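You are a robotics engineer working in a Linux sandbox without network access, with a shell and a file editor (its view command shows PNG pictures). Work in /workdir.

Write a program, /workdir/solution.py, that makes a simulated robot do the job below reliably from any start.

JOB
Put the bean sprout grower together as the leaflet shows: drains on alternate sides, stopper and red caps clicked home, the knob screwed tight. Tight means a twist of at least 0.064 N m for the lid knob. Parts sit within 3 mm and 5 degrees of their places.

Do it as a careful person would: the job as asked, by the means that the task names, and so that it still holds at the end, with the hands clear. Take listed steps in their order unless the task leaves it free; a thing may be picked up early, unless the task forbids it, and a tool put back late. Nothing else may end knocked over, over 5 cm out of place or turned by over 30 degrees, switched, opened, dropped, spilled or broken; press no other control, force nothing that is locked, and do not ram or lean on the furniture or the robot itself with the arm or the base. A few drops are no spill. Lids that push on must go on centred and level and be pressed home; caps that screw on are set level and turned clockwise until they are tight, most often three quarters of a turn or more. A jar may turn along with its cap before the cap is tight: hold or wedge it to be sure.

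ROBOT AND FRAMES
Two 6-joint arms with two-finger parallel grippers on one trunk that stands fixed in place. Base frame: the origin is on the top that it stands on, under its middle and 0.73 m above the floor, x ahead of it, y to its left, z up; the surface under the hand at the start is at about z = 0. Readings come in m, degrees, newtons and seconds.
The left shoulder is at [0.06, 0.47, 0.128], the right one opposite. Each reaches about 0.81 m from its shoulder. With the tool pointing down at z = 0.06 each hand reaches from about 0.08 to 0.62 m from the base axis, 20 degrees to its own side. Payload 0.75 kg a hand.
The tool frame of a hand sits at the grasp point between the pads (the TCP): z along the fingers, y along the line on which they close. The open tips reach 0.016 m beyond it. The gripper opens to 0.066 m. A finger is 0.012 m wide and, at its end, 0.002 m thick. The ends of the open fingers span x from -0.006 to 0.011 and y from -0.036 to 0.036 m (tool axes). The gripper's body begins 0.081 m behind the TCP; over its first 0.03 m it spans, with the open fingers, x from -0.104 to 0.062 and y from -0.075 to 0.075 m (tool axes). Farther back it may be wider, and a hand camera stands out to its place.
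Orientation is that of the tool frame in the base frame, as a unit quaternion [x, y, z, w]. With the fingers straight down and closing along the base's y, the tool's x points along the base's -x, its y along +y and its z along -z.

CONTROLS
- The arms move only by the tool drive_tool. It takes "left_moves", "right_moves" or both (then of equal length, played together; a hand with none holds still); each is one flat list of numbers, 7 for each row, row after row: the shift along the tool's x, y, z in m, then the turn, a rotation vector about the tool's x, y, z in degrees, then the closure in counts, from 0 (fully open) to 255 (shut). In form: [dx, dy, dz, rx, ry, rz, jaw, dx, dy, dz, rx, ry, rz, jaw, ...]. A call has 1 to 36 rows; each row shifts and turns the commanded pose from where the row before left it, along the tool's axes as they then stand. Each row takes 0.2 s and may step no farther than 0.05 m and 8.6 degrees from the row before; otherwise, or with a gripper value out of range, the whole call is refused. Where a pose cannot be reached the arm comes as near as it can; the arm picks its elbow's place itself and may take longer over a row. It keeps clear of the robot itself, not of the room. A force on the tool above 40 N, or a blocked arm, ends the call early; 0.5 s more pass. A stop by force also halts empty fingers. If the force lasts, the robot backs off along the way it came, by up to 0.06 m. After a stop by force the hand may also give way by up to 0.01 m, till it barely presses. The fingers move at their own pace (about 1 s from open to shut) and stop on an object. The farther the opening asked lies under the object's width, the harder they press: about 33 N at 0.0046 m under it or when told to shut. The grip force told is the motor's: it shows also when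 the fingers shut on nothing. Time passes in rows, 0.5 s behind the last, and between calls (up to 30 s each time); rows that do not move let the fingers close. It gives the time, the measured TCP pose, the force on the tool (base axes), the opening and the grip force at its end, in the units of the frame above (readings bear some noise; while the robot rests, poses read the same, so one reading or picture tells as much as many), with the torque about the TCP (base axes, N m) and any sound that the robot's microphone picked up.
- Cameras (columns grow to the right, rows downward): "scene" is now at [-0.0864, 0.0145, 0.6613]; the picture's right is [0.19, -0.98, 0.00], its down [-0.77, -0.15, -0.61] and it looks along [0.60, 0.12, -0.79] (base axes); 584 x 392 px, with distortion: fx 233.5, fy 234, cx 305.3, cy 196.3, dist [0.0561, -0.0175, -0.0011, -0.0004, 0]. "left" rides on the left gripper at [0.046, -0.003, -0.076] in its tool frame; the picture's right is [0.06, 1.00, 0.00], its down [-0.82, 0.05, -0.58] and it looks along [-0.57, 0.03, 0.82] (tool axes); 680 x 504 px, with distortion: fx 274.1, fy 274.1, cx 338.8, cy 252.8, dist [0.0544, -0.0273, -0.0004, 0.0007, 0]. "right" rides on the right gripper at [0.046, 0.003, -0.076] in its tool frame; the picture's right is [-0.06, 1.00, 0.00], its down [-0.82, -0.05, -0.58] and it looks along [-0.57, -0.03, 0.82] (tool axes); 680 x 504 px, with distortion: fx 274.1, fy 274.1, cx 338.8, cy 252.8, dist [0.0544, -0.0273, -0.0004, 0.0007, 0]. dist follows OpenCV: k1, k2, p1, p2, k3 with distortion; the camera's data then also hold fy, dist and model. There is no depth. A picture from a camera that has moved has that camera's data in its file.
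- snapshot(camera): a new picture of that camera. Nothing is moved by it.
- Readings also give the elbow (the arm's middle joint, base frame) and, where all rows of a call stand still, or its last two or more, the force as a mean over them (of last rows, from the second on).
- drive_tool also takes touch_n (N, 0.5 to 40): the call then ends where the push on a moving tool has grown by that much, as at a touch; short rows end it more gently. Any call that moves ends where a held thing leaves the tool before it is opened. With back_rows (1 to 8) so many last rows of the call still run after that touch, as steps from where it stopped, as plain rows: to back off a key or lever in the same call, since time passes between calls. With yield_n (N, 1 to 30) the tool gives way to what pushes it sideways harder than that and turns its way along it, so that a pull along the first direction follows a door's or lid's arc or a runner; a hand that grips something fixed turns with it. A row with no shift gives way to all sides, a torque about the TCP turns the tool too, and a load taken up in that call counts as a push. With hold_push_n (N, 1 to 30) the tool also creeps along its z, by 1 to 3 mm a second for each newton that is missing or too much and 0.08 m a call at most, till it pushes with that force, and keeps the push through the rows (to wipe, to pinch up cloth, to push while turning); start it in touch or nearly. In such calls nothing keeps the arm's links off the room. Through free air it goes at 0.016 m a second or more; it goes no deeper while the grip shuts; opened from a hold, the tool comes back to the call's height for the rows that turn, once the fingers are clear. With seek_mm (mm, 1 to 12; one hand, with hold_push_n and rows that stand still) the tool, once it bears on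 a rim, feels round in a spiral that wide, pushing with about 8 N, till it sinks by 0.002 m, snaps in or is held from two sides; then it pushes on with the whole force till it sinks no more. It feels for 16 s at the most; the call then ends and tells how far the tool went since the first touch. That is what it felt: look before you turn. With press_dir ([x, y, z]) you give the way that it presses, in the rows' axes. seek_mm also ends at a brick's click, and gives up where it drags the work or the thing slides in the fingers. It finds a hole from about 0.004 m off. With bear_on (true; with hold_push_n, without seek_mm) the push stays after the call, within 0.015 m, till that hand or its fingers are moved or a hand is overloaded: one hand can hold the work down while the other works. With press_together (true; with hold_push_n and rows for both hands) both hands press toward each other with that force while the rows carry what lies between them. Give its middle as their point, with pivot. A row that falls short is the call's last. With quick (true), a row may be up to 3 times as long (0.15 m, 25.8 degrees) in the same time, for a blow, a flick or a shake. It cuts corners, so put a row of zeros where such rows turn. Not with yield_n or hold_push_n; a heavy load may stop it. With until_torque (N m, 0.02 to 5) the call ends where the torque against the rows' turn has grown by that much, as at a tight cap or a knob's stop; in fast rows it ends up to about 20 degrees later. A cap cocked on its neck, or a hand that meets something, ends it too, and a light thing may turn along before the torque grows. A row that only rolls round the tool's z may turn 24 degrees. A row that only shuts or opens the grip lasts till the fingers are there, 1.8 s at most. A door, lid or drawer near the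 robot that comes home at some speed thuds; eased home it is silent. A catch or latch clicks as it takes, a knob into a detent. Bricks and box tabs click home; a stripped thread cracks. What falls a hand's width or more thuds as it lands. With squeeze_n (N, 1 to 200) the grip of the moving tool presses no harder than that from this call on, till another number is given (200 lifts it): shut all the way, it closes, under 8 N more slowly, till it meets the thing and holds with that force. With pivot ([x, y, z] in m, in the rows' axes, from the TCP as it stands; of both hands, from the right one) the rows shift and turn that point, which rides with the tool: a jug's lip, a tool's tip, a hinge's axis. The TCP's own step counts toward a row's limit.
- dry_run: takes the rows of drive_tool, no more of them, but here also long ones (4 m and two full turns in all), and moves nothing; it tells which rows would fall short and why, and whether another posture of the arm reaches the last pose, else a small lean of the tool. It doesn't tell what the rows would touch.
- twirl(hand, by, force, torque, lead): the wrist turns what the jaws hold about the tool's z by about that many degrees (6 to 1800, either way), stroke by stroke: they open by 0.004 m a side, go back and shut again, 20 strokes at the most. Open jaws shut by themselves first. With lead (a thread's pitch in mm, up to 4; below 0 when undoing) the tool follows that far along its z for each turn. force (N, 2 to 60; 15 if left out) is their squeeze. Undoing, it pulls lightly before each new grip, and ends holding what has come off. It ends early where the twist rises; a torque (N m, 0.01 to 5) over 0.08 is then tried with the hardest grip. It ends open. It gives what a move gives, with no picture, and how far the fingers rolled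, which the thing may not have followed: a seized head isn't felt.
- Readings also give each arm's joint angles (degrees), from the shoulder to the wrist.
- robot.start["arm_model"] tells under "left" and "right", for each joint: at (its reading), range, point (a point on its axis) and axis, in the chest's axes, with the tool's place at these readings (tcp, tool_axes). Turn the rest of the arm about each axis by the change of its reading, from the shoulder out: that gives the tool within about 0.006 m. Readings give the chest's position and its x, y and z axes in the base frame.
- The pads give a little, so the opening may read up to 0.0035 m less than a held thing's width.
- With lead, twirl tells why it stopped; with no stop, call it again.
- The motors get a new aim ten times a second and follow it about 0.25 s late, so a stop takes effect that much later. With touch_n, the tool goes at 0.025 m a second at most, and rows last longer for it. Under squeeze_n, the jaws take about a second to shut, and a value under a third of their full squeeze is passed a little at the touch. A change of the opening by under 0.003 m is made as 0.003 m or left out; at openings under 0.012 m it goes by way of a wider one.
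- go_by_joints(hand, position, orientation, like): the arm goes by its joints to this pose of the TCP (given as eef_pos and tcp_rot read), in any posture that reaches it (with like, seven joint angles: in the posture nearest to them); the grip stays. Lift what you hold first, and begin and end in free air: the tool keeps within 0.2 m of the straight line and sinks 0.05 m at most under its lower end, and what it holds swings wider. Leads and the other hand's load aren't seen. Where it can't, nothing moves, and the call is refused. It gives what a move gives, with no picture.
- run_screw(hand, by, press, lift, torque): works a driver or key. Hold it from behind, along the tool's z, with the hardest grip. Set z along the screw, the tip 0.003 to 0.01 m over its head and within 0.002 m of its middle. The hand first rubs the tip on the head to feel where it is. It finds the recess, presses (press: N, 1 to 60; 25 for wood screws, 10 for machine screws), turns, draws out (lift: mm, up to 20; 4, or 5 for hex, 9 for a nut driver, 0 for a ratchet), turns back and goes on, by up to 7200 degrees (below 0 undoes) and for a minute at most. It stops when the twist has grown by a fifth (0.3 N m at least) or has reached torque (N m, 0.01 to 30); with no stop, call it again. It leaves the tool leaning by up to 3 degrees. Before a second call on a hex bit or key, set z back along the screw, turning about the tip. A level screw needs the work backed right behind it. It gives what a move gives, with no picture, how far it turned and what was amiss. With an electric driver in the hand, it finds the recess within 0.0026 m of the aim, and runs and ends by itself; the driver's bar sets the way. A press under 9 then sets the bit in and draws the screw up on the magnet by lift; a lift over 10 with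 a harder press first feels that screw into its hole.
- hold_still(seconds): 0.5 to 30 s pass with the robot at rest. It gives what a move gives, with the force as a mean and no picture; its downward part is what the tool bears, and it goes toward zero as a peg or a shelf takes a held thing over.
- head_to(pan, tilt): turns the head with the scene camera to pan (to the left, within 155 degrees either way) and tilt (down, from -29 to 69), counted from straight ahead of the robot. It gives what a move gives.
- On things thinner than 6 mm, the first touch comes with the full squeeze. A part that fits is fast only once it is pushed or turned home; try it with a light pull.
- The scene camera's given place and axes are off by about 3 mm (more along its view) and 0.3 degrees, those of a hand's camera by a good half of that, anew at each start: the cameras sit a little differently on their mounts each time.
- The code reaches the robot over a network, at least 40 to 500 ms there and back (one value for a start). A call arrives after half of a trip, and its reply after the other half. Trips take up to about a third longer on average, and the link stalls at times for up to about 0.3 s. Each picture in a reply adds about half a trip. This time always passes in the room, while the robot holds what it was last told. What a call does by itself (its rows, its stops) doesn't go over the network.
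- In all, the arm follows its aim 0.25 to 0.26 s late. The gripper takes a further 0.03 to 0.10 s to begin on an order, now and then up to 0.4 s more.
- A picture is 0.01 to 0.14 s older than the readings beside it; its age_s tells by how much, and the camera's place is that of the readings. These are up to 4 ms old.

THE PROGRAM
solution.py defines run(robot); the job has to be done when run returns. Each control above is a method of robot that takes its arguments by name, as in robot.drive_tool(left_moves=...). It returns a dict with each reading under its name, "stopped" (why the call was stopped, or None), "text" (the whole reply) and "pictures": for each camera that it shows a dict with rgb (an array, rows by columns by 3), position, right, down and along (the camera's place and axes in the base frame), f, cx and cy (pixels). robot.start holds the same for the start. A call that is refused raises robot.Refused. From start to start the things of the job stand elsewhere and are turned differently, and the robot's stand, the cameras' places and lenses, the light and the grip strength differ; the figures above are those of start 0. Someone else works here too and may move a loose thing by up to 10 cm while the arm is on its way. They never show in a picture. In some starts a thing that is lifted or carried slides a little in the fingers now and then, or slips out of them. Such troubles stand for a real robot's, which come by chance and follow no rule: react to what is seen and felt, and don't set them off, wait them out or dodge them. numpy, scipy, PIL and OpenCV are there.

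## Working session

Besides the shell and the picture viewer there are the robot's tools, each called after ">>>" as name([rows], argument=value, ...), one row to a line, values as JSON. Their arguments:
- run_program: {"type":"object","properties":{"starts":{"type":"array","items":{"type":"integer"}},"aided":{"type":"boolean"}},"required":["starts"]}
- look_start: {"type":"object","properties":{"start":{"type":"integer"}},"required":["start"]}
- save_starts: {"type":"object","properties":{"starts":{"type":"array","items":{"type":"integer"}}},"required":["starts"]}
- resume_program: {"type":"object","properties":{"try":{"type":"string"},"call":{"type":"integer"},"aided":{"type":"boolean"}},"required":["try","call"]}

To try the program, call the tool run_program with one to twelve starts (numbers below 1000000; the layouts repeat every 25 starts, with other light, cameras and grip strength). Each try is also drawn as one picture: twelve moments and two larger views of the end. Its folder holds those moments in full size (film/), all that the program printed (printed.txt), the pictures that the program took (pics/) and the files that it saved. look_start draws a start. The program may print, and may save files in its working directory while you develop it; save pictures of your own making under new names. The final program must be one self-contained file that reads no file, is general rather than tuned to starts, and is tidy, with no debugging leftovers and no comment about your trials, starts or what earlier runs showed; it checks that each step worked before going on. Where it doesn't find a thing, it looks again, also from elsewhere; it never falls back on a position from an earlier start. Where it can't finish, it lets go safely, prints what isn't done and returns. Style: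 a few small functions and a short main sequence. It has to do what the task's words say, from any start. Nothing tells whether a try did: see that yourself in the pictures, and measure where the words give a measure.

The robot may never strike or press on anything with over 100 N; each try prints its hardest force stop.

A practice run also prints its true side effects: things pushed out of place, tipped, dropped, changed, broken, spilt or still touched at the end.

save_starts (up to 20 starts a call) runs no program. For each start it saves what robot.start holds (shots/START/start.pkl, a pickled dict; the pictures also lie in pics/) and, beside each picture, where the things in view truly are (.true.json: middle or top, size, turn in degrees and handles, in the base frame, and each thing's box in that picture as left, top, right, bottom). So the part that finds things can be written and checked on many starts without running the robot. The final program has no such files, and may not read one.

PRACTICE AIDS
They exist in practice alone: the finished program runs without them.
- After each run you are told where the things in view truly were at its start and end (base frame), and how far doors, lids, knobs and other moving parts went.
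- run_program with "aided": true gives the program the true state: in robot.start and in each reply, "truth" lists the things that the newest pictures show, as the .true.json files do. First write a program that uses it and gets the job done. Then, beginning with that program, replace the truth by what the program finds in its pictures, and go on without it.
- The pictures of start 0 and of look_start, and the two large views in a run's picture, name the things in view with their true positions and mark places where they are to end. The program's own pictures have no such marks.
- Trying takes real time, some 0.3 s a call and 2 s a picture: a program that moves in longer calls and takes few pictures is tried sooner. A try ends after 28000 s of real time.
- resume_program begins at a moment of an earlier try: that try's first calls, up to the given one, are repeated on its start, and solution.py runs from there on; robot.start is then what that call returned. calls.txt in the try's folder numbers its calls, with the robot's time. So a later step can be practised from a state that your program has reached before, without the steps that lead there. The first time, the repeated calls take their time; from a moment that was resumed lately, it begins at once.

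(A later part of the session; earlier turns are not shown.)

```bash
cd /workdir; wc -l src/*.py; ls dev; ls
```

```text
   60 src/a_geometry.py
  159 src/b_shapes.py
  298 src/c_vision.py
  148 src/d_kinematics.py
  239 src/e_arm.py
  224 src/f_bench.py
  168 src/g_job.py
  433 src/h_place.py
 1729 total
base.py
bench.pkl
bm.py
build.py
c1.py
c2.py
c3.py
c4.py
c5.py
c6.py
cal006.pkl
cal5.pkl
camL.pkl
camR.pkl
capcalls.py
clean026.py
clean033.py
ed.py
ev.py
f1.txt
f2.txt
fake.py
geo.py
hand.pkl
hb.npy
hb.py
hid.py
inv.py
k1.py
k2.py
k3.py
kin.py
knob.py
lg.py
logger.py
m.py
mkbench.py
mkhand.py
mksmall.py
mont.py
moves.py
nt
p1.py
p1a.txt
p1b.txt
places.pkl
q1.py
q2.py
q3.py
q4.py
q5.py
q6.py
q7.py
r1.py
r2.py
r3.py
r4.py
r5.py
ref0.pkl
ref1.pkl
rp.py
rp2.py
rp3.py
s1.py
s10.py
s2.py
s3.py
s4.py
s5.py
s6.py
s7.py
s8.py
s9.py
sb.py
slides.py
small.pkl
src_bak5
src_bak6
src_bak7
src_bak8
src_bak9
stiff.py
stiff2.py
stops.py
sunk.py
t1.py
t10.py
t11.py
t2.py
t3.py
t4.py
t5.py
t6.py
t7.py
t8.py
t9.py
tr.py
v1.py
v10.py
v11.py
v12.py
v13.py
v14.py
v15.py
v2.py
v3.py
v4.py
v5.pkl
v5.py
v6.py
v7.py
v8.py
v9.py
vis.py
x1.py
x2.py
x3.py
x_dab.py
x_peck.py
dev
pics
runs
shots
solution.py
src
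start0
```

```bash
cd /workdir; cat src/e_arm.py
```

```text
# ---------------------------------------------------------------- arms

OPEN = 66.0
TIGHT = 0.12  # N m
STIFFNESS = 4.5  # N m a degree, of the shoulder and the elbow
SHOULDER, WRIST = np.eye(6)[1], np.eye(6)[3:]
DOWN = pose(ry=180)
JOINT_LIMITS = np.array([[-170, -95, 30, -140, 15, -168], [170, 66, 165, 140, 118, 168]])


def hand_spheres(width):
    """Balls (x, y, z, radius) in the tool frame that fill a hand."""
    fingers = [(2, side * (width / 2 + y), z, r) for side in (-1, 1)
               for y, z, r in ((0, 10, 6), (3, -4, 10), (7, -28, 17), (10, -56, 26))]
    return np.array(fingers + [(-6, -48, -102, 33), (-6, 48, -102, 33), (-6, 0, -102, 33), (48, 0, -90, 17),
                               (-55, 0, -118, 36), (-90, 0, -118, 36), (0, 0, -155, 45), (0, 0, -210, 50)])


class Trouble(Exception):
    """A step has not worked, and may be tried again."""


class Stopped(Trouble):
    """A move has ended early."""

    def __init__(self, message, reason):
        super().__init__(message)
        self.reason = reason


class Unreachable(Trouble):
    """No hand can both take a part and put it in its place."""


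class Stuck(Exception):
    """The job cannot be finished."""


class Arm:
    """An arm that is led in true poses, making up for the friction in its joints.

    A joint stays put while its command lies within a band round its reading, so each is
    commanded to the edge of that band in the way it is to go. The bands are learnt as it moves."""

    def __init__(self, robot, side):
        self.robot, self.side, self.camera = robot, side, HandCamera(robot, side)
        self.band = np.array([[-0.15, -1.2, -0.5, -0.05, -0.9, -0.3], [0.2, 0.4, 0.5, 0.2, -0.5, 0.1]])
        self.opening, self.load, self.grip, self.snapped = OPEN, None, None, False
        self.read(robot.start)
        self.command = backward(side, pose(*tool_reading(robot.start, side)[:3, 3]) @ DOWN)

    def read(self, reply):
        self.joints = backward(self.side, tool_reading(reply, self.side))
        self.width = reply[self.side + "_grip_width"] * 1000
        self.snapped |= "snap" in reply["text"]
        return reply

    @property
    def tool(self):
        return self.camera.true_tool(self.joints)

    def fingers(self):
        return Fingers(self.width), self.tool

    def spheres(self, joints, width=None):
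        """The hand and the forearm at these joint angles, as balls in the base frame."""
        T, balls = self.camera.true_tool(joints), hand_spheres(self.opening if width is None else width)
        elbow = SHOULDERS[self.side] + spin(2, joints[0]) @ spin(1, joints[1]) @ UPPER_ARM
        forearm = np.linspace(T[:3, 3] - HAND * T[:3, 2], elbow, 6)[1:]
        return np.r_[carry_balls(T, balls), np.c_[forearm, np.full(5, 40)]]

    def loaded(self, joints):
        """The arm's balls together with some for the part that it holds."""
        if self.load is None:
            return self.spheres(joints)
        T = self.camera.true_tool(joints) @ self.grip
        return np.r_[self.spheres(joints), carry_balls(T, self.load.shape.balls)]

    def margins(self, T):
        """How far each joint stays from its limits with the tool at a pose."""
        joints = self.camera.joints_for(T)
        return np.minimum(joints - JOINT_LIMITS[0], JOINT_LIMITS[1] - joints)

    def within_reach(self, T):
        """A tool pose, leant about its TCP as far as the elbow's limit demands."""
        axis = np.cross((0, 0, 1), -carry(inv(T), SHOULDERS[self.side]))
        for _ in range(25):
            if self.margins(T)[2] < -4:
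                T = T @ pose(0, 0, 0, *axis / norm(axis))
        return T

    def line(self, start, goal, step):
        """Joint angles along a straight line of the tool from one set of them to another."""
        a, b = self.camera.true_tool(start), self.camera.true_tool(goal)
        count = int(max(norm((a - b)[:3, 3]) / step, norm(vector(inv(a) @ b)[3:]) / 8,
                        abs(goal - start).max() / 8)) + 1
        path = []
        for t in np.arange(1, count + 1) / count:
            T = self.camera.true_tool(start + t * (goal - start))
            T[:3, 3] = (a + t * (b - a))[:3, 3]
            path.append(np.clip(self.camera.joints_for(T), JOINT_LIMITS[0] - 5, JOINT_LIMITS[1] + 5))
        return path

    def send(self, commands, **options):
        """Plays commanded joint angles as rows."""
        jaw = float(np.clip((OPEN - self.opening) / OPEN * 255, 0, 255))
        rows = []
        for command in commands:
            step = inv(forward(self.side, self.command)) @ forward(self.side, command)
            shift, turn = np.split(vector(step), 2)
            count = int(max(norm(shift) / 49.5, norm(turn) / 8.5)) + 1
            for k in range(count):
                back = pose(0, 0, 0, *(-turn * k / count))[:3, :3]
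                rows.append([*(back @ shift / count / 1000), *(turn / count), jaw])
            self.command = command
        for first in range(0, len(rows), 36):
            moves = {self.side + "_moves": np.ravel(rows[first:first + 36]).tolist()}
            reply = self.read(self.robot.drive_tool(**moves, **options))
            if reply["stopped"] or "out of reach" in reply["text"]:
                self.rest(reply)
                raise Stopped(f"the {self.side} arm has not got there", reply["stopped"] or "")
        return reply

    def rest(self, reply):
        """Commands the arm to where it is, after a call that has left its command elsewhere."""
        T = forward(self.side, self.joints)
        self.command = self.joints
        if "pose is now the measured one" not in reply["text"]:
            with contextlib.suppress(self.robot.Refused):
                self.read(self.robot.go_by_joints(hand=self.side, position=(T[:3, 3] / 1000).tolist(),
                                                  orientation=Rotation.from_matrix(T[:3, :3]).as_quat().tolist()))

    def follow(self, path, learn=0.3):
        """Leads the joints along a path. The bands are shifted by a share of what they then fall short."""
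        at, way, lead = self.joints, np.zeros(6), self.command - self.joints
        commands = []
        for joints in path + path[-1:]:
            moving = abs(joints - at) > 0.06
            way = np.where(moving, np.sign(joints - at), way)
            lead = np.where(moving, np.where(way > 0, self.band[1], self.band[0]), lead)
            at = np.where(moving, joints, at)
            commands.append(at + lead)
        reply = self.send(commands)
        self.band += learn * np.clip(at - self.joints, -0.6, 0.6) * np.array([way < 0, way > 0])
        return reply

    def lead(self, poses, step, **options):
        """Moves the tool through poses along straight lines."""
        stops = [self.joints] + [self.camera.joints_for(self.within_reach(T)) for T in poses]
        return self.follow([joints for a, b in zip(stops, stops[1:]) for joints in self.line(a, b, step)], **options)

    def move(self, T, step=45, **options):
        return self.lead([T], step, **options)

    def settle(self, T, within=0.6, tries=5):
        """Moves till the readings put the tool at a pose."""
        for _ in range(tries):
            miss = vector(inv(T) @ self.tool)
            if norm(miss[:3]) < within and norm(miss[3:]) < 0.7 * within:
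                return
            self.move(T, 20, learn=0.7)

    def set_jaws(self, opening):
        """Opens or shuts the fingers, and waits till they are there or press on something."""
        self.opening = opening
        for _ in range(3):
            if self.send([self.command])[self.side + "_finger_force"] > 15 > opening or abs(self.width - opening) < 2.5:
                return

    def push(self, depth):
        """Commands the tool deeper than before, so that it presses harder on what it stands on."""
        lead = self.camera.joints_for(pose(z=-depth) @ self.tool) - self.joints
        return self.send([self.command + lead] * 2)

    def twist(self, angle, step):
        """Rolls the tool clockwise. True if what it holds has stopped it by the torque of a tight screw."""
        try:
            self.send([self.command + k * step * WRIST[2] for k in range(1, max(2, int(angle / step) + 1))],
                      until_torque=TIGHT)
        except Stopped as stop:
            return "torque" in stop.reason
        return False

    def bear(self, force):
        """Has the joints press the tool straight down with a force, some 8 N of which their friction takes."""
        drops = np.array([(self.tool - self.camera.true_tool(self.joints + turn))[2, 3] for turn in np.eye(6)])
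        return self.send([self.joints + self.band.mean(0) + force * np.degrees(drops / 1000) / STIFFNESS])

    def hold(self, part):
        """Notes how a part, as last seen, lies in the fingers."""
        self.load, self.grip = part, inv(self.tool) @ part.T

    @property
    def carried(self):
        """The pose of the part in the hand."""
        return self.tool @ self.grip

    def holding_at(self, T):
        """The tool pose that holds the load at a pose."""
        return T @ inv(self.grip)

    def swung(self, joints, z):
        """The joint angles after the shoulder alone has brought the load to a height."""
        for _ in range(3):
            at = (self.camera.true_tool(joints) @ self.grip)[:3, 3]
            joints = joints + SHOULDER * np.degrees((at[2] - z) / norm((at - SHOULDERS[self.side])[:2]))
        return joints

    def landing(self, joints, goal):
        """How the load would miss a goal if the shoulder alone lowered it."""
        return vector(inv(goal) @ self.camera.true_tool(self.swung(joints, goal[2, 3])) @ self.grip)

    def poised(self, goal, gap):
        """The joint angles that hold the load a gap over a goal, a swing of the shoulder away."""
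        return self.swung(self.camera.joints_for(self.holding_at(goal)), goal[2, 3] + gap)

    def aim(self, goal, gap, within):
        """Brings the load's landing onto a goal, by the wrist alone when little is left to do."""
        for _ in range(5):
            miss, low = self.landing(self.joints, goal), (self.carried - goal)[2, 3] < gap / 4
            note("    aim", miss, "gap %.1f" % (self.carried[2, 3] - goal[2, 3]))
            if (abs(miss) < within).all():
                return
            if low or norm(miss[:2]) > 3.5 or (abs(miss[3:5]) > within[3:5]).any():
                self.follow(self.line(self.joints, self.poised(goal, gap + 2 + 2 * low), 10))
            else:
                self.trim(goal, -miss * (abs(miss) > 0.6 * within))

    def trim(self, goal, change):
        """Shifts and turns the load's landing in the plane of a goal, by the wrist alone."""
        miss, planar = self.landing(self.joints, goal), [0, 1, 5]
        slopes = np.transpose([self.landing(self.joints + turn, goal) - miss for turn in WRIST])
        self.follow([self.joints + np.linalg.solve(slopes[planar], change[planar]) @ WRIST])

    def sink(self, z):
        """Lowers the load by the shoulder alone, so that the other joints add no error."""
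        goal = self.swung(self.joints, z)
        count = int(abs(self.carried[2, 3] - z) / 3) + 1
        return self.follow(list(np.linspace(self.joints, goal, count + 1)[1:]), learn=0)
```

```bash
cd /workdir; cat src/f_bench.py src/g_job.py
```

```text
# ---------------------------------------------------------------- the bench

KIT = {BASIN: 1, LID: 1, BLUE: 1, MESH: 3, GREEN: 3, STOPPER: 1, CAP: 4, KNOB: 1}
CLUTTER_HEIGHT = 275
TRUNK = np.array([(0, 0, z, 40.0) for z in range(20, 700, 40)])


class Bench:
    """The robot and what it knows of the parts."""

    def __init__(self, robot):
        self.robot, self.head = robot, Camera(robot, "scene")
        self.left, self.right = self.arms = Arm(robot, "left"), Arm(robot, "right")
        self.parts, self.sightings, self.overviews = [], [], [self.head.picture(robot.start["pictures"]["scene"])]
        self.clutter, self.stands, self.stack, self.misses, self.random = [], [], [], [], np.random.default_rng(1)

    def other(self, arm):
        return self.right if arm is self.left else self.left

    def nearest_arm(self, point):
        return min(self.arms, key=lambda arm: norm(SHOULDERS[arm.side] - point))

    def of(self, shape):
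        return [part for part in self.parts if part.shape is shape]

    def loose(self, shape):
        """The parts of a kind still to be fitted; one that is in the way or askew on the stack comes first."""
        parts = [part for part in self.of(shape) if part not in self.stack]
        return [part for part in parts if part.z > 0 or part.in_the_way] or parts

    def solids(self, *but):
        return [(p.shape, p.T) for p in self.parts if p not in but] + [arm.fingers() for arm in self.arms]

    def map_clutter(self):
        """Marks, in each overview, what is neither table nor a part; wider, as its sides may look like table."""
        self.clutter = []
        self.stands += [(part.shape, part.T) for part in self.parts if not part.z]
        for picture in self.overviews:
            r, g, b = cv2.split(picture.smooth)
            mask = np.uint8(~((r > 1.15 * g) & (r < 1.5 * g) & (b < 0.6 * r) & (b > 0.3 * r)))
            for shape, T in self.stands:
                half, top = shape.half + 10, shape.height + 5
                corners = np.array(list(itertools.product((-half, half), (-half, half), (0, top))))
                cv2.fillConvexPoly(mask, cv2.convexHull(np.int32(picture.pixels(carry(T, corners)))), 0)
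            mask = cv2.morphologyEx(mask, cv2.MORPH_OPEN, np.ones((5, 5), np.uint8))
            mask = cv2.dilate(mask, np.ones((1, 21), np.uint8))
            self.clutter.append((picture, cv2.distanceTransform(1 - mask, cv2.DIST_L2, 3)))

    def clutter_gap(self, balls):
        """The gap between balls and clutter, which may be wherever a ball and its foot both show it."""
        gap = np.full(len(balls), -np.inf if self.clutter else np.inf)
        for (picture, distance), points in itertools.product(self.clutter, (balls[:, :3], balls[:, :3] * (1, 1, 0))):
            size = norm(points - picture.place[:3, 3], axis=1) / picture.shot["f"]
            gap = np.maximum(gap, sample(distance, picture.pixels(points)) * size - balls[:, 3])
        return gap

    def crowding(self, balls, ignore=(), others=None, berth=0):
        """A cost for how near balls come to the parts, to clutter and to other balls; the stack gets a berth."""
        centres, radii = balls[:, :3], balls[:, 3]
        gaps = [part.gap(balls) - berth * (part in self.stack) for part in self.parts if part not in ignore]
        lows = centres[:, 2] - radii
        gaps.append(np.maximum(self.clutter_gap(balls) + 4, lows - CLUTTER_HEIGHT).min())
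        gaps.append(lows[radii > 12].min(initial=99))
        robot = TRUNK if others is None else np.r_[TRUNK, others]
        gaps.append((norm(centres[:, None] - robot[:, :3], axis=2) - radii[:, None] - robot[:, 3]).min() - 15)
        return (np.maximum(12 - np.array(gaps), 0) ** 2).sum() / 30

    def hazard(self, arm, T, width=None, ignore=(), others=None):
        """A cost for holding the tool at a pose; over 10 is unfit."""
        margins = arm.margins(T)
        if margins.min() < 0:
            return 1000.0
        balls = arm.spheres(arm.camera.joints_for(T), width)
        return (np.maximum(14 - margins, 0) ** 2).sum() / 50 + self.crowding(balls, ignore, others)

    def travel(self, arm, T, ignore=(), descent=0):
        """Goes to a pose by the first way that is clear, which may end in a slow descent."""
        if arm.margins(T).min() < -6:
            raise Trouble(f"the {arm.side} arm does not reach far enough")
        above = lifted(arm, T, T[2, 3] + descent) if descent else T
        others, best = self.other(arm).spheres(self.other(arm).joints), None
        for via in detours(arm, above):
            stops = [arm.joints] + [arm.camera.joints_for(U) for U in via + [above]]
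            legs = [arm.line(a, b, 45) for a, b in zip(stops, stops[1:])]
            path = [joints for leg in legs for joints in leg + leg[-1:]]
            crowds = [self.crowding(arm.loaded(joints), ignore, others, 8) for joints in [arm.joints] + path]
            cost = sum(crowds[1:-2]) + len(path) / 4
            cost += np.maximum(abs(path - JOINT_LIMITS.mean(0)) - np.ptp(JOINT_LIMITS, axis=0) / 2, 0).sum()
            if best is None or cost < best[0]:
                best = cost, path, max(crowds) - max(crowds[0], crowds[-1])
            if cost < len(path) / 4 + 0.2:
                break
        _, path, worst = best
        note("  travel", arm.side, len(path), "cost %.1f" % (best[0] - len(path) / 4), "%.1f" % worst)
        if worst > 12:
            raise Trouble(f"the {arm.side} arm has no clear way")
        return arm.follow(path + arm.line(path[-1], arm.camera.joints_for(T), 8) if descent else path[:-1])

    def look(self, arm, target, distance, slant=(0, 20), others=None, near=None, screens=()):
        """A hand's picture of a target from a distance, at a slant from straight above."""
        best = 25, None
        near = arm.joints if near is None else near
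        for _ in range(400):
            bearing, roll, pitch, pan, lean = self.random.uniform((-180, -180, 15, -15, slant[0]),
                                                                  (180, 180, 19, 15, slant[1]))
            aim = pose(ry=pitch) @ pose(rx=pan)
            eye = (pose(*target, rz=bearing) @ pose(ry=lean) @ pose(z=distance, rz=roll - bearing)
                   @ DOWN @ aim)
            T = eye @ pose(*-arm.camera.mount[:3, 3])
            cost = tilt_of(T @ DOWN) / 20 + abs(arm.camera.joints_for(T) - near).max() / 60
            if cost < best[0]:
                cost += 10 * hidden(target + 0.8 * GREEN.balls[:, :3] * (1.8, 1.8, 0), eye[:3, 3], screens).mean()
                best = min(best, (cost + self.hazard(arm, T, OPEN, others=others), T), key=lambda b: b[0])
        note("  look", arm.side, "%.1f" % best[0])
        if best[1] is None:
            raise Trouble(f"the {arm.side} hand has no clear place to look from")
        arm.opening = OPEN
        self.travel(arm, best[1])
        return arm.camera.picture()

    def park(self, arm):
        """Takes an arm out of the other's way and of the scene camera's view."""
        side = np.sign(SHOULDERS[arm.side][1])
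        T = pose(270, side * 350, 290, rz=-side * 45) @ DOWN
        if norm((arm.tool - T)[:3, 3]) > 40:
            self.travel(arm, T)

    def vacant(self, shape, T):
        """Whether no known part stands where one of this kind is seen."""
        return all(apart(T, p.T) > 0.85 * (shape.half + p.shape.half) for p in self.parts)

    def add(self, shape, fits):
        """Takes up the parts found that are still missing."""
        for fit in fits:
            if self.vacant(shape, fit.T) and len(self.of(shape)) < KIT[shape]:
                self.parts.append(Part(shape, level(fit.T)))

    def views(self, around):
        """Pictures of ever more of the table: near a place, from the head, then patch by patch."""
        spots = [np.array([x, y, 0]) for x in (400, 220) for y in (0, 170, -170, 340, -340)]
        for spot in [around, None] + sorted(spots, key=lambda spot: norm(spot - around)):
            arm = None if spot is None else self.nearest_arm(spot)
            with contextlib.suppress(Trouble):
                for idle in self.arms:
                    if idle is not arm:
                        self.park(idle)
                yield self.head.picture() if arm is None else self.look(arm, spot, 290, (0, 35))

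    def hunt(self, shape, around):
        """Takes up a part of this kind that stands where none is known."""
        for picture in self.views(around * (1, 1, 0)):
            for fit in search(picture, shape, self.solids()):
                if self.vacant(shape, fit.T) and sum(apart(fit.T, T) < 10 for T in self.misses) < 2:
                    note("  hunted", shape.name, vector(fit.T), "score %.2f" % fit.score)
                    self.parts.append(Part(shape, level(fit.T)))
                    return self.map_clutter()
        raise Trouble(f"the {shape.name} is not to be seen")

    def seek(self, shape):
        """The loose parts of a kind; if none is known, the table is searched from its middle outward."""
        if not self.loose(shape):
            self.hunt(shape, np.array([350, 0, 0]))
        return self.loose(shape)

    def overview(self):
        """Finds the large parts with the scene camera."""
        picture = self.head.picture()
        self.overviews.append(picture)
        for shape in KIT:
            if not shape.round:
                self.add(shape, search(picture, shape, []))
        self.sightings += sight_parts(self.head, picture, self.parts, (1, 1, 1, 0.1, 0.1, 0.1), [])
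        self.map_clutter()

    def sight(self, arm, picture, spread):
        """Calibrates an arm by a picture of its camera."""
        self.sightings += sight_parts(arm.camera, picture, self.parts, spread, [arm.fingers()])
        calibrate(self.sightings)

    def survey(self):
        self.robot.head_to(pan=0, tilt=58)
        for arm in self.arms:
            self.park(arm)
        self.overview()
        basin, shots = self.seek(BASIN)[0].T[:3, 3], []
        for arm in self.arms:
            nearest = sorted((p.T[:3, 3] for p in self.parts), key=lambda at: -at[1] * SHOULDERS[arm.side][1])
            own = np.mean(nearest[:5], axis=0)
            views = [(own, 300, (0, 20), -90), (basin + (110, 0, 0), 310, (0, 20), 0),
                     (basin + (0, 0, 30), 240, (35, 45), 90), (own, 250, (0, 20), 130)]
            for k, (target, distance, slant, roll) in enumerate(views):
                with contextlib.suppress(Trouble):
                    picture = self.look(arm, target, distance, slant, near=np.r_[arm.joints[:5], roll])
                    self.sight(arm, picture, (7, 7, 7, 3, 3, 3) if k < 3 else (4, 4, 4, 1, 1, 1))
                    shots.append((arm, picture.shot))
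            self.park(arm)
        for shape in [shape for shape in KIT if len(self.of(shape)) < KIT[shape]]:
            fits = []
            for arm, shot in shots:
                picture = arm.camera.picture(shot)
                fingers = Fingers(OPEN), picture.place @ inv(arm.camera.mount)
                fits += search(picture, shape, self.solids() + [fingers])
            self.add(shape, sorted(fits, key=lambda fit: -fit.score * fit.count))
        self.map_clutter()


def lifted(arm, T, height):
    """A tool pose raised to a height, and drawn in as far as the arm's reach demands."""
    T = pose(z=height - T[2, 3]) @ T
    wrist = T[:3, 3] - HAND * T[:3, 2] - SHOULDERS[arm.side]
    room = np.sqrt(max(580 ** 2 - wrist[2] ** 2, 0))
    return pose(*(wrist[:2] * min(0, room / norm(wrist[:2]) - 1))) @ T


def detours(arm, T):
    """Lists of poses to pass on the way to a pose: none, ever higher ones, then some to the side."""
    yield []
    for rise in (0, 30, 60, 100, 150, 200):
        height = max(arm.tool[2, 3], T[2, 3]) + rise
        yield [lifted(arm, U, height) for U in (arm.tool, T) if U[2, 3] < height - 5]
    for rise, bearing in itertools.product((40, 120), range(0, 360, 45)):
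        middle = arm.camera.true_tool((arm.joints + arm.camera.joints_for(T)) / 2)
        middle[:3, 3] = (arm.tool + T)[:3, 3] / 2 + spin(2, bearing) @ (130, 0, 0)
        yield [lifted(arm, middle, middle[2, 3] + rise)]


# ---------------------------------------------------------------- taking parts

# For each kind: how high above its foot the fingers bite, and how wide it is there.
BITES = {BASIN: (39, 8), GREEN: (28, 2.2), BLUE: (28, 2.2), MESH: (17, 4.7), LID: (23, 22),
         COVER: (40, 28), CAP: (20.5, 16), KNOB: (16, 28), STOPPER: (27, 11)}
TIP = 8  # how far the bite lies beyond the TCP
LEANS = 0, 5, -5, 10, -10, 15, -15, 20, -20, 30, -30


def grips(shape):
    """The tool poses, in a part's frame, by which it can be held, each with its lean."""
    height, width = BITES[shape]
    if shape in (BASIN, *TRAYS):
        holds = [pose(rz=wall) @ pose(shape.half - 0.4 - width / 2, 0, height, rz=side)
                 for wall in range(0, 360, 90) for side in (90, -90)]
    else:
        holds = [pose(z=height, rz=yaw) for yaw in range(0, 360, 180 if shape is MESH else 15)]
    return [(hold @ DOWN @ pose(ry=lean) @ pose(z=-TIP), lean) for lean in LEANS for hold in holds]


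def upright(T):
    """A tool pose turned about its bite till it points straight down."""
    x, y, z = carry(T, np.array([0, 0, TIP]))
    return pose(x, y, z, rz=np.degrees(np.arctan2(-T[0, 1], T[1, 1]))) @ DOWN @ pose(z=-TIP)


def look_pose(part, grip):
    return pose(z=45 if part.shape.round else 70) @ part.T @ grip


def take_cost(bench, arm, part, grip):
    return (bench.hazard(arm, part.T @ grip, BITES[part.shape][1] + 18, [part])
            + bench.hazard(arm, look_pose(part, grip), OPEN, [part]))


def put_cost(bench, arm, part, T):
    ignore = [part] + [p for p in bench.stack if p.shape is MESH]
    poses = [T, pose(z=50) @ T] + [upright(T)] * part.shape.round
    return sum(bench.hazard(arm, U, BITES[part.shape][1] + 10, ignore) for U in poses) / 2


def stretch(T):
    """How far a pose is from the nearer and from the farther shoulder."""
    return sorted(norm((T[:3, 3] - shoulder)[:2]) for shoulder in SHOULDERS.values())


def leisure(part, base):
    """How well a part can wait: those near the stack and small ones that only one hand reaches cannot."""
    return min(apart(part.T, base.T), 200) / 10 - part.shape.round * np.clip(stretch(part.T)[1] - 600, 0, 90) / 12


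def alike(A, B):
    """Whether two grips bite at the same spot and in the same direction."""
    return apart(A, B) < 15 and abs(A[:3, 1] @ B[:3, 1]) > 0.8


def plan(bench, parts, base, place):
    """The easiest arm, part, grip and place on the base."""
    places = [place @ pose(rz=turn) for turn in range(0, 360, 15 if parts[0].shape.round else 360)]
    best = (np.inf,)
    for arm in bench.arms:
        puts = {}
        for part in sorted(parts, key=lambda part: leisure(part, base)):
            for grip, lean in grips(part.shape):
                cost = abs(lean) / 5 + leisure(part, base) + 8 * sum(alike(grip, g) for g in part.tried)
                cost += take_cost(bench, arm, part, grip) if cost < best[0] else np.inf
                for place in places if cost < min(best[0], 1000) else ():
                    key = (np.round(place @ grip, 2) + 0.0).tobytes()
                    if key not in puts:
                        puts[key] = put_cost(bench, arm, part, base.T @ place @ grip)
                    if cost + puts[key] < best[0]:
                        best = cost + puts[key], arm, part, grip, place
    if best[0] > 70:
        raise Unreachable(f"no hand can bring the {parts[0].shape.name} to its place")
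    note("plan", best[0], best[1].side, vector(best[2].T), "grip", yaw_of(best[3] @ DOWN), tilt_of(best[3] @ DOWN), "place", yaw_of(best[4]))
    return best[1:]


def find(bench, picture, part, prior, spread):
    """Whether a picture shows a part near a pose; if so, the part's pose is put right."""
    fit = locate(picture, part.shape, prior, spread, bench.solids(part))
    note("  find", part.shape.name, vector(inv(prior) @ fit.T), "share %.2f count %d score %.2f" % (fit.share, fit.count, fit.score))
    found = fit.share > (0.5 if part in bench.stack else 0.55) and fit.count > 14
    if found:
        part.T = fit.T
    return found


def find_standing(bench, picture, part):
    """Finds a part upright where it was, or else askew if it has been left loose on the stack."""
    spread = (4, 4, 0.7, 0.3, 0.3, 0.01) if part.shape.round else (4, 4, 2, 0.7, 0.7, 2)
    return (find(bench, picture, part, level(part.T, part.z), spread)
            or part.z > 0 and part not in bench.stack
            and find(bench, picture, part, level(part.T, part.z + 10), (6, 6, 10, 9, 9, 4)))


def replace(bench, part):
    """Searches for a loose part that is not where it was."""
    bench.parts.remove(part)
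    bench.misses.append(part.T)
    bench.hunt(part.shape, part.T[:3, 3])


def find_drain(bench, arm, tray):
    """Looks into a tray from above to see on which side its drain pipe stands."""
    near = arm.joints + 100 * WRIST[2] * -np.sign(arm.joints[5])
    picture = bench.look(arm, tray.T[:3, 3] + (0, 0, 20), 190, (0, 12), near=near)
    if not find_standing(bench, picture, tray):
        return replace(bench, tray)
    turn = pipe_turn(picture, tray.shape, tray.T, bench.solids(tray))
    if turn is not None:
        tray.T, tray.drain_known = tray.T @ pose(rz=turn), True


def look_at(bench, arm, part, grip):
    """Goes over a part and looks. True if it lies as was thought."""
    thought = part.T
    bench.travel(arm, look_pose(part, grip))
    if not find_standing(bench, arm.camera.picture(), part):
        replace(bench, part)
        return False
    return apart(part.T, thought) < 10 and abs(yaw_of(inv(thought) @ part.T)) < 8


def holds(arm, shape):
    """Whether the fingers stand as far apart as they do on a part."""
    width = BITES[shape][1]
    return abs(arm.width - width) < 1.2 + 0.1 * width


def take(arm, part, grip):
    """Grips a part that the hand has just looked at."""
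    T = (part.T if part.z else level(part.T, part.T[2, 3])) @ grip
    part.tried.append(grip)
    arm.opening = BITES[part.shape][1] + 19
    arm.move(pose(z=25) @ T, 20)
    arm.move(pose(z=9) @ T, 6, learn=0.8)
    arm.move(pose(z=0.5) @ T, 4, learn=0.5)
    note("  over grip", (arm.tool - T)[2, 3])
    if (arm.tool - T)[2, 3] > 10:
        arm.move(pose(z=70) @ T, 15)
        raise Trouble(f"the fingers have met something over the {part.shape.name}")
    arm.settle(T, 2, 4)
    note("  at grip", vector(inv(T) @ arm.tool))
    arm.set_jaws(0)
    note("  closed", arm.width)
    arm.hold(part)
    part.home = part.home if part.z else level(part.T)
    if not holds(arm, part.shape):
        raise Trouble(f"the {part.shape.name} is not in the fingers")


def fetch(bench, shape, base, place):
    """Grips a part of a kind so that it can be put in a place on the base."""
    for _ in range(8):
        arm, part, grip, turned = plan(bench, bench.seek(shape), base, place)
        bench.park(bench.other(arm))
        arm.opening = OPEN
        if shape in TRAYS and not part.drain_known:
            find_drain(bench, arm, part)
        elif look_at(bench, arm, part, grip):
            take(arm, part, grip)
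            return arm, part, turned
    raise Trouble(f"no {shape.name} is seen well enough to be taken")
```

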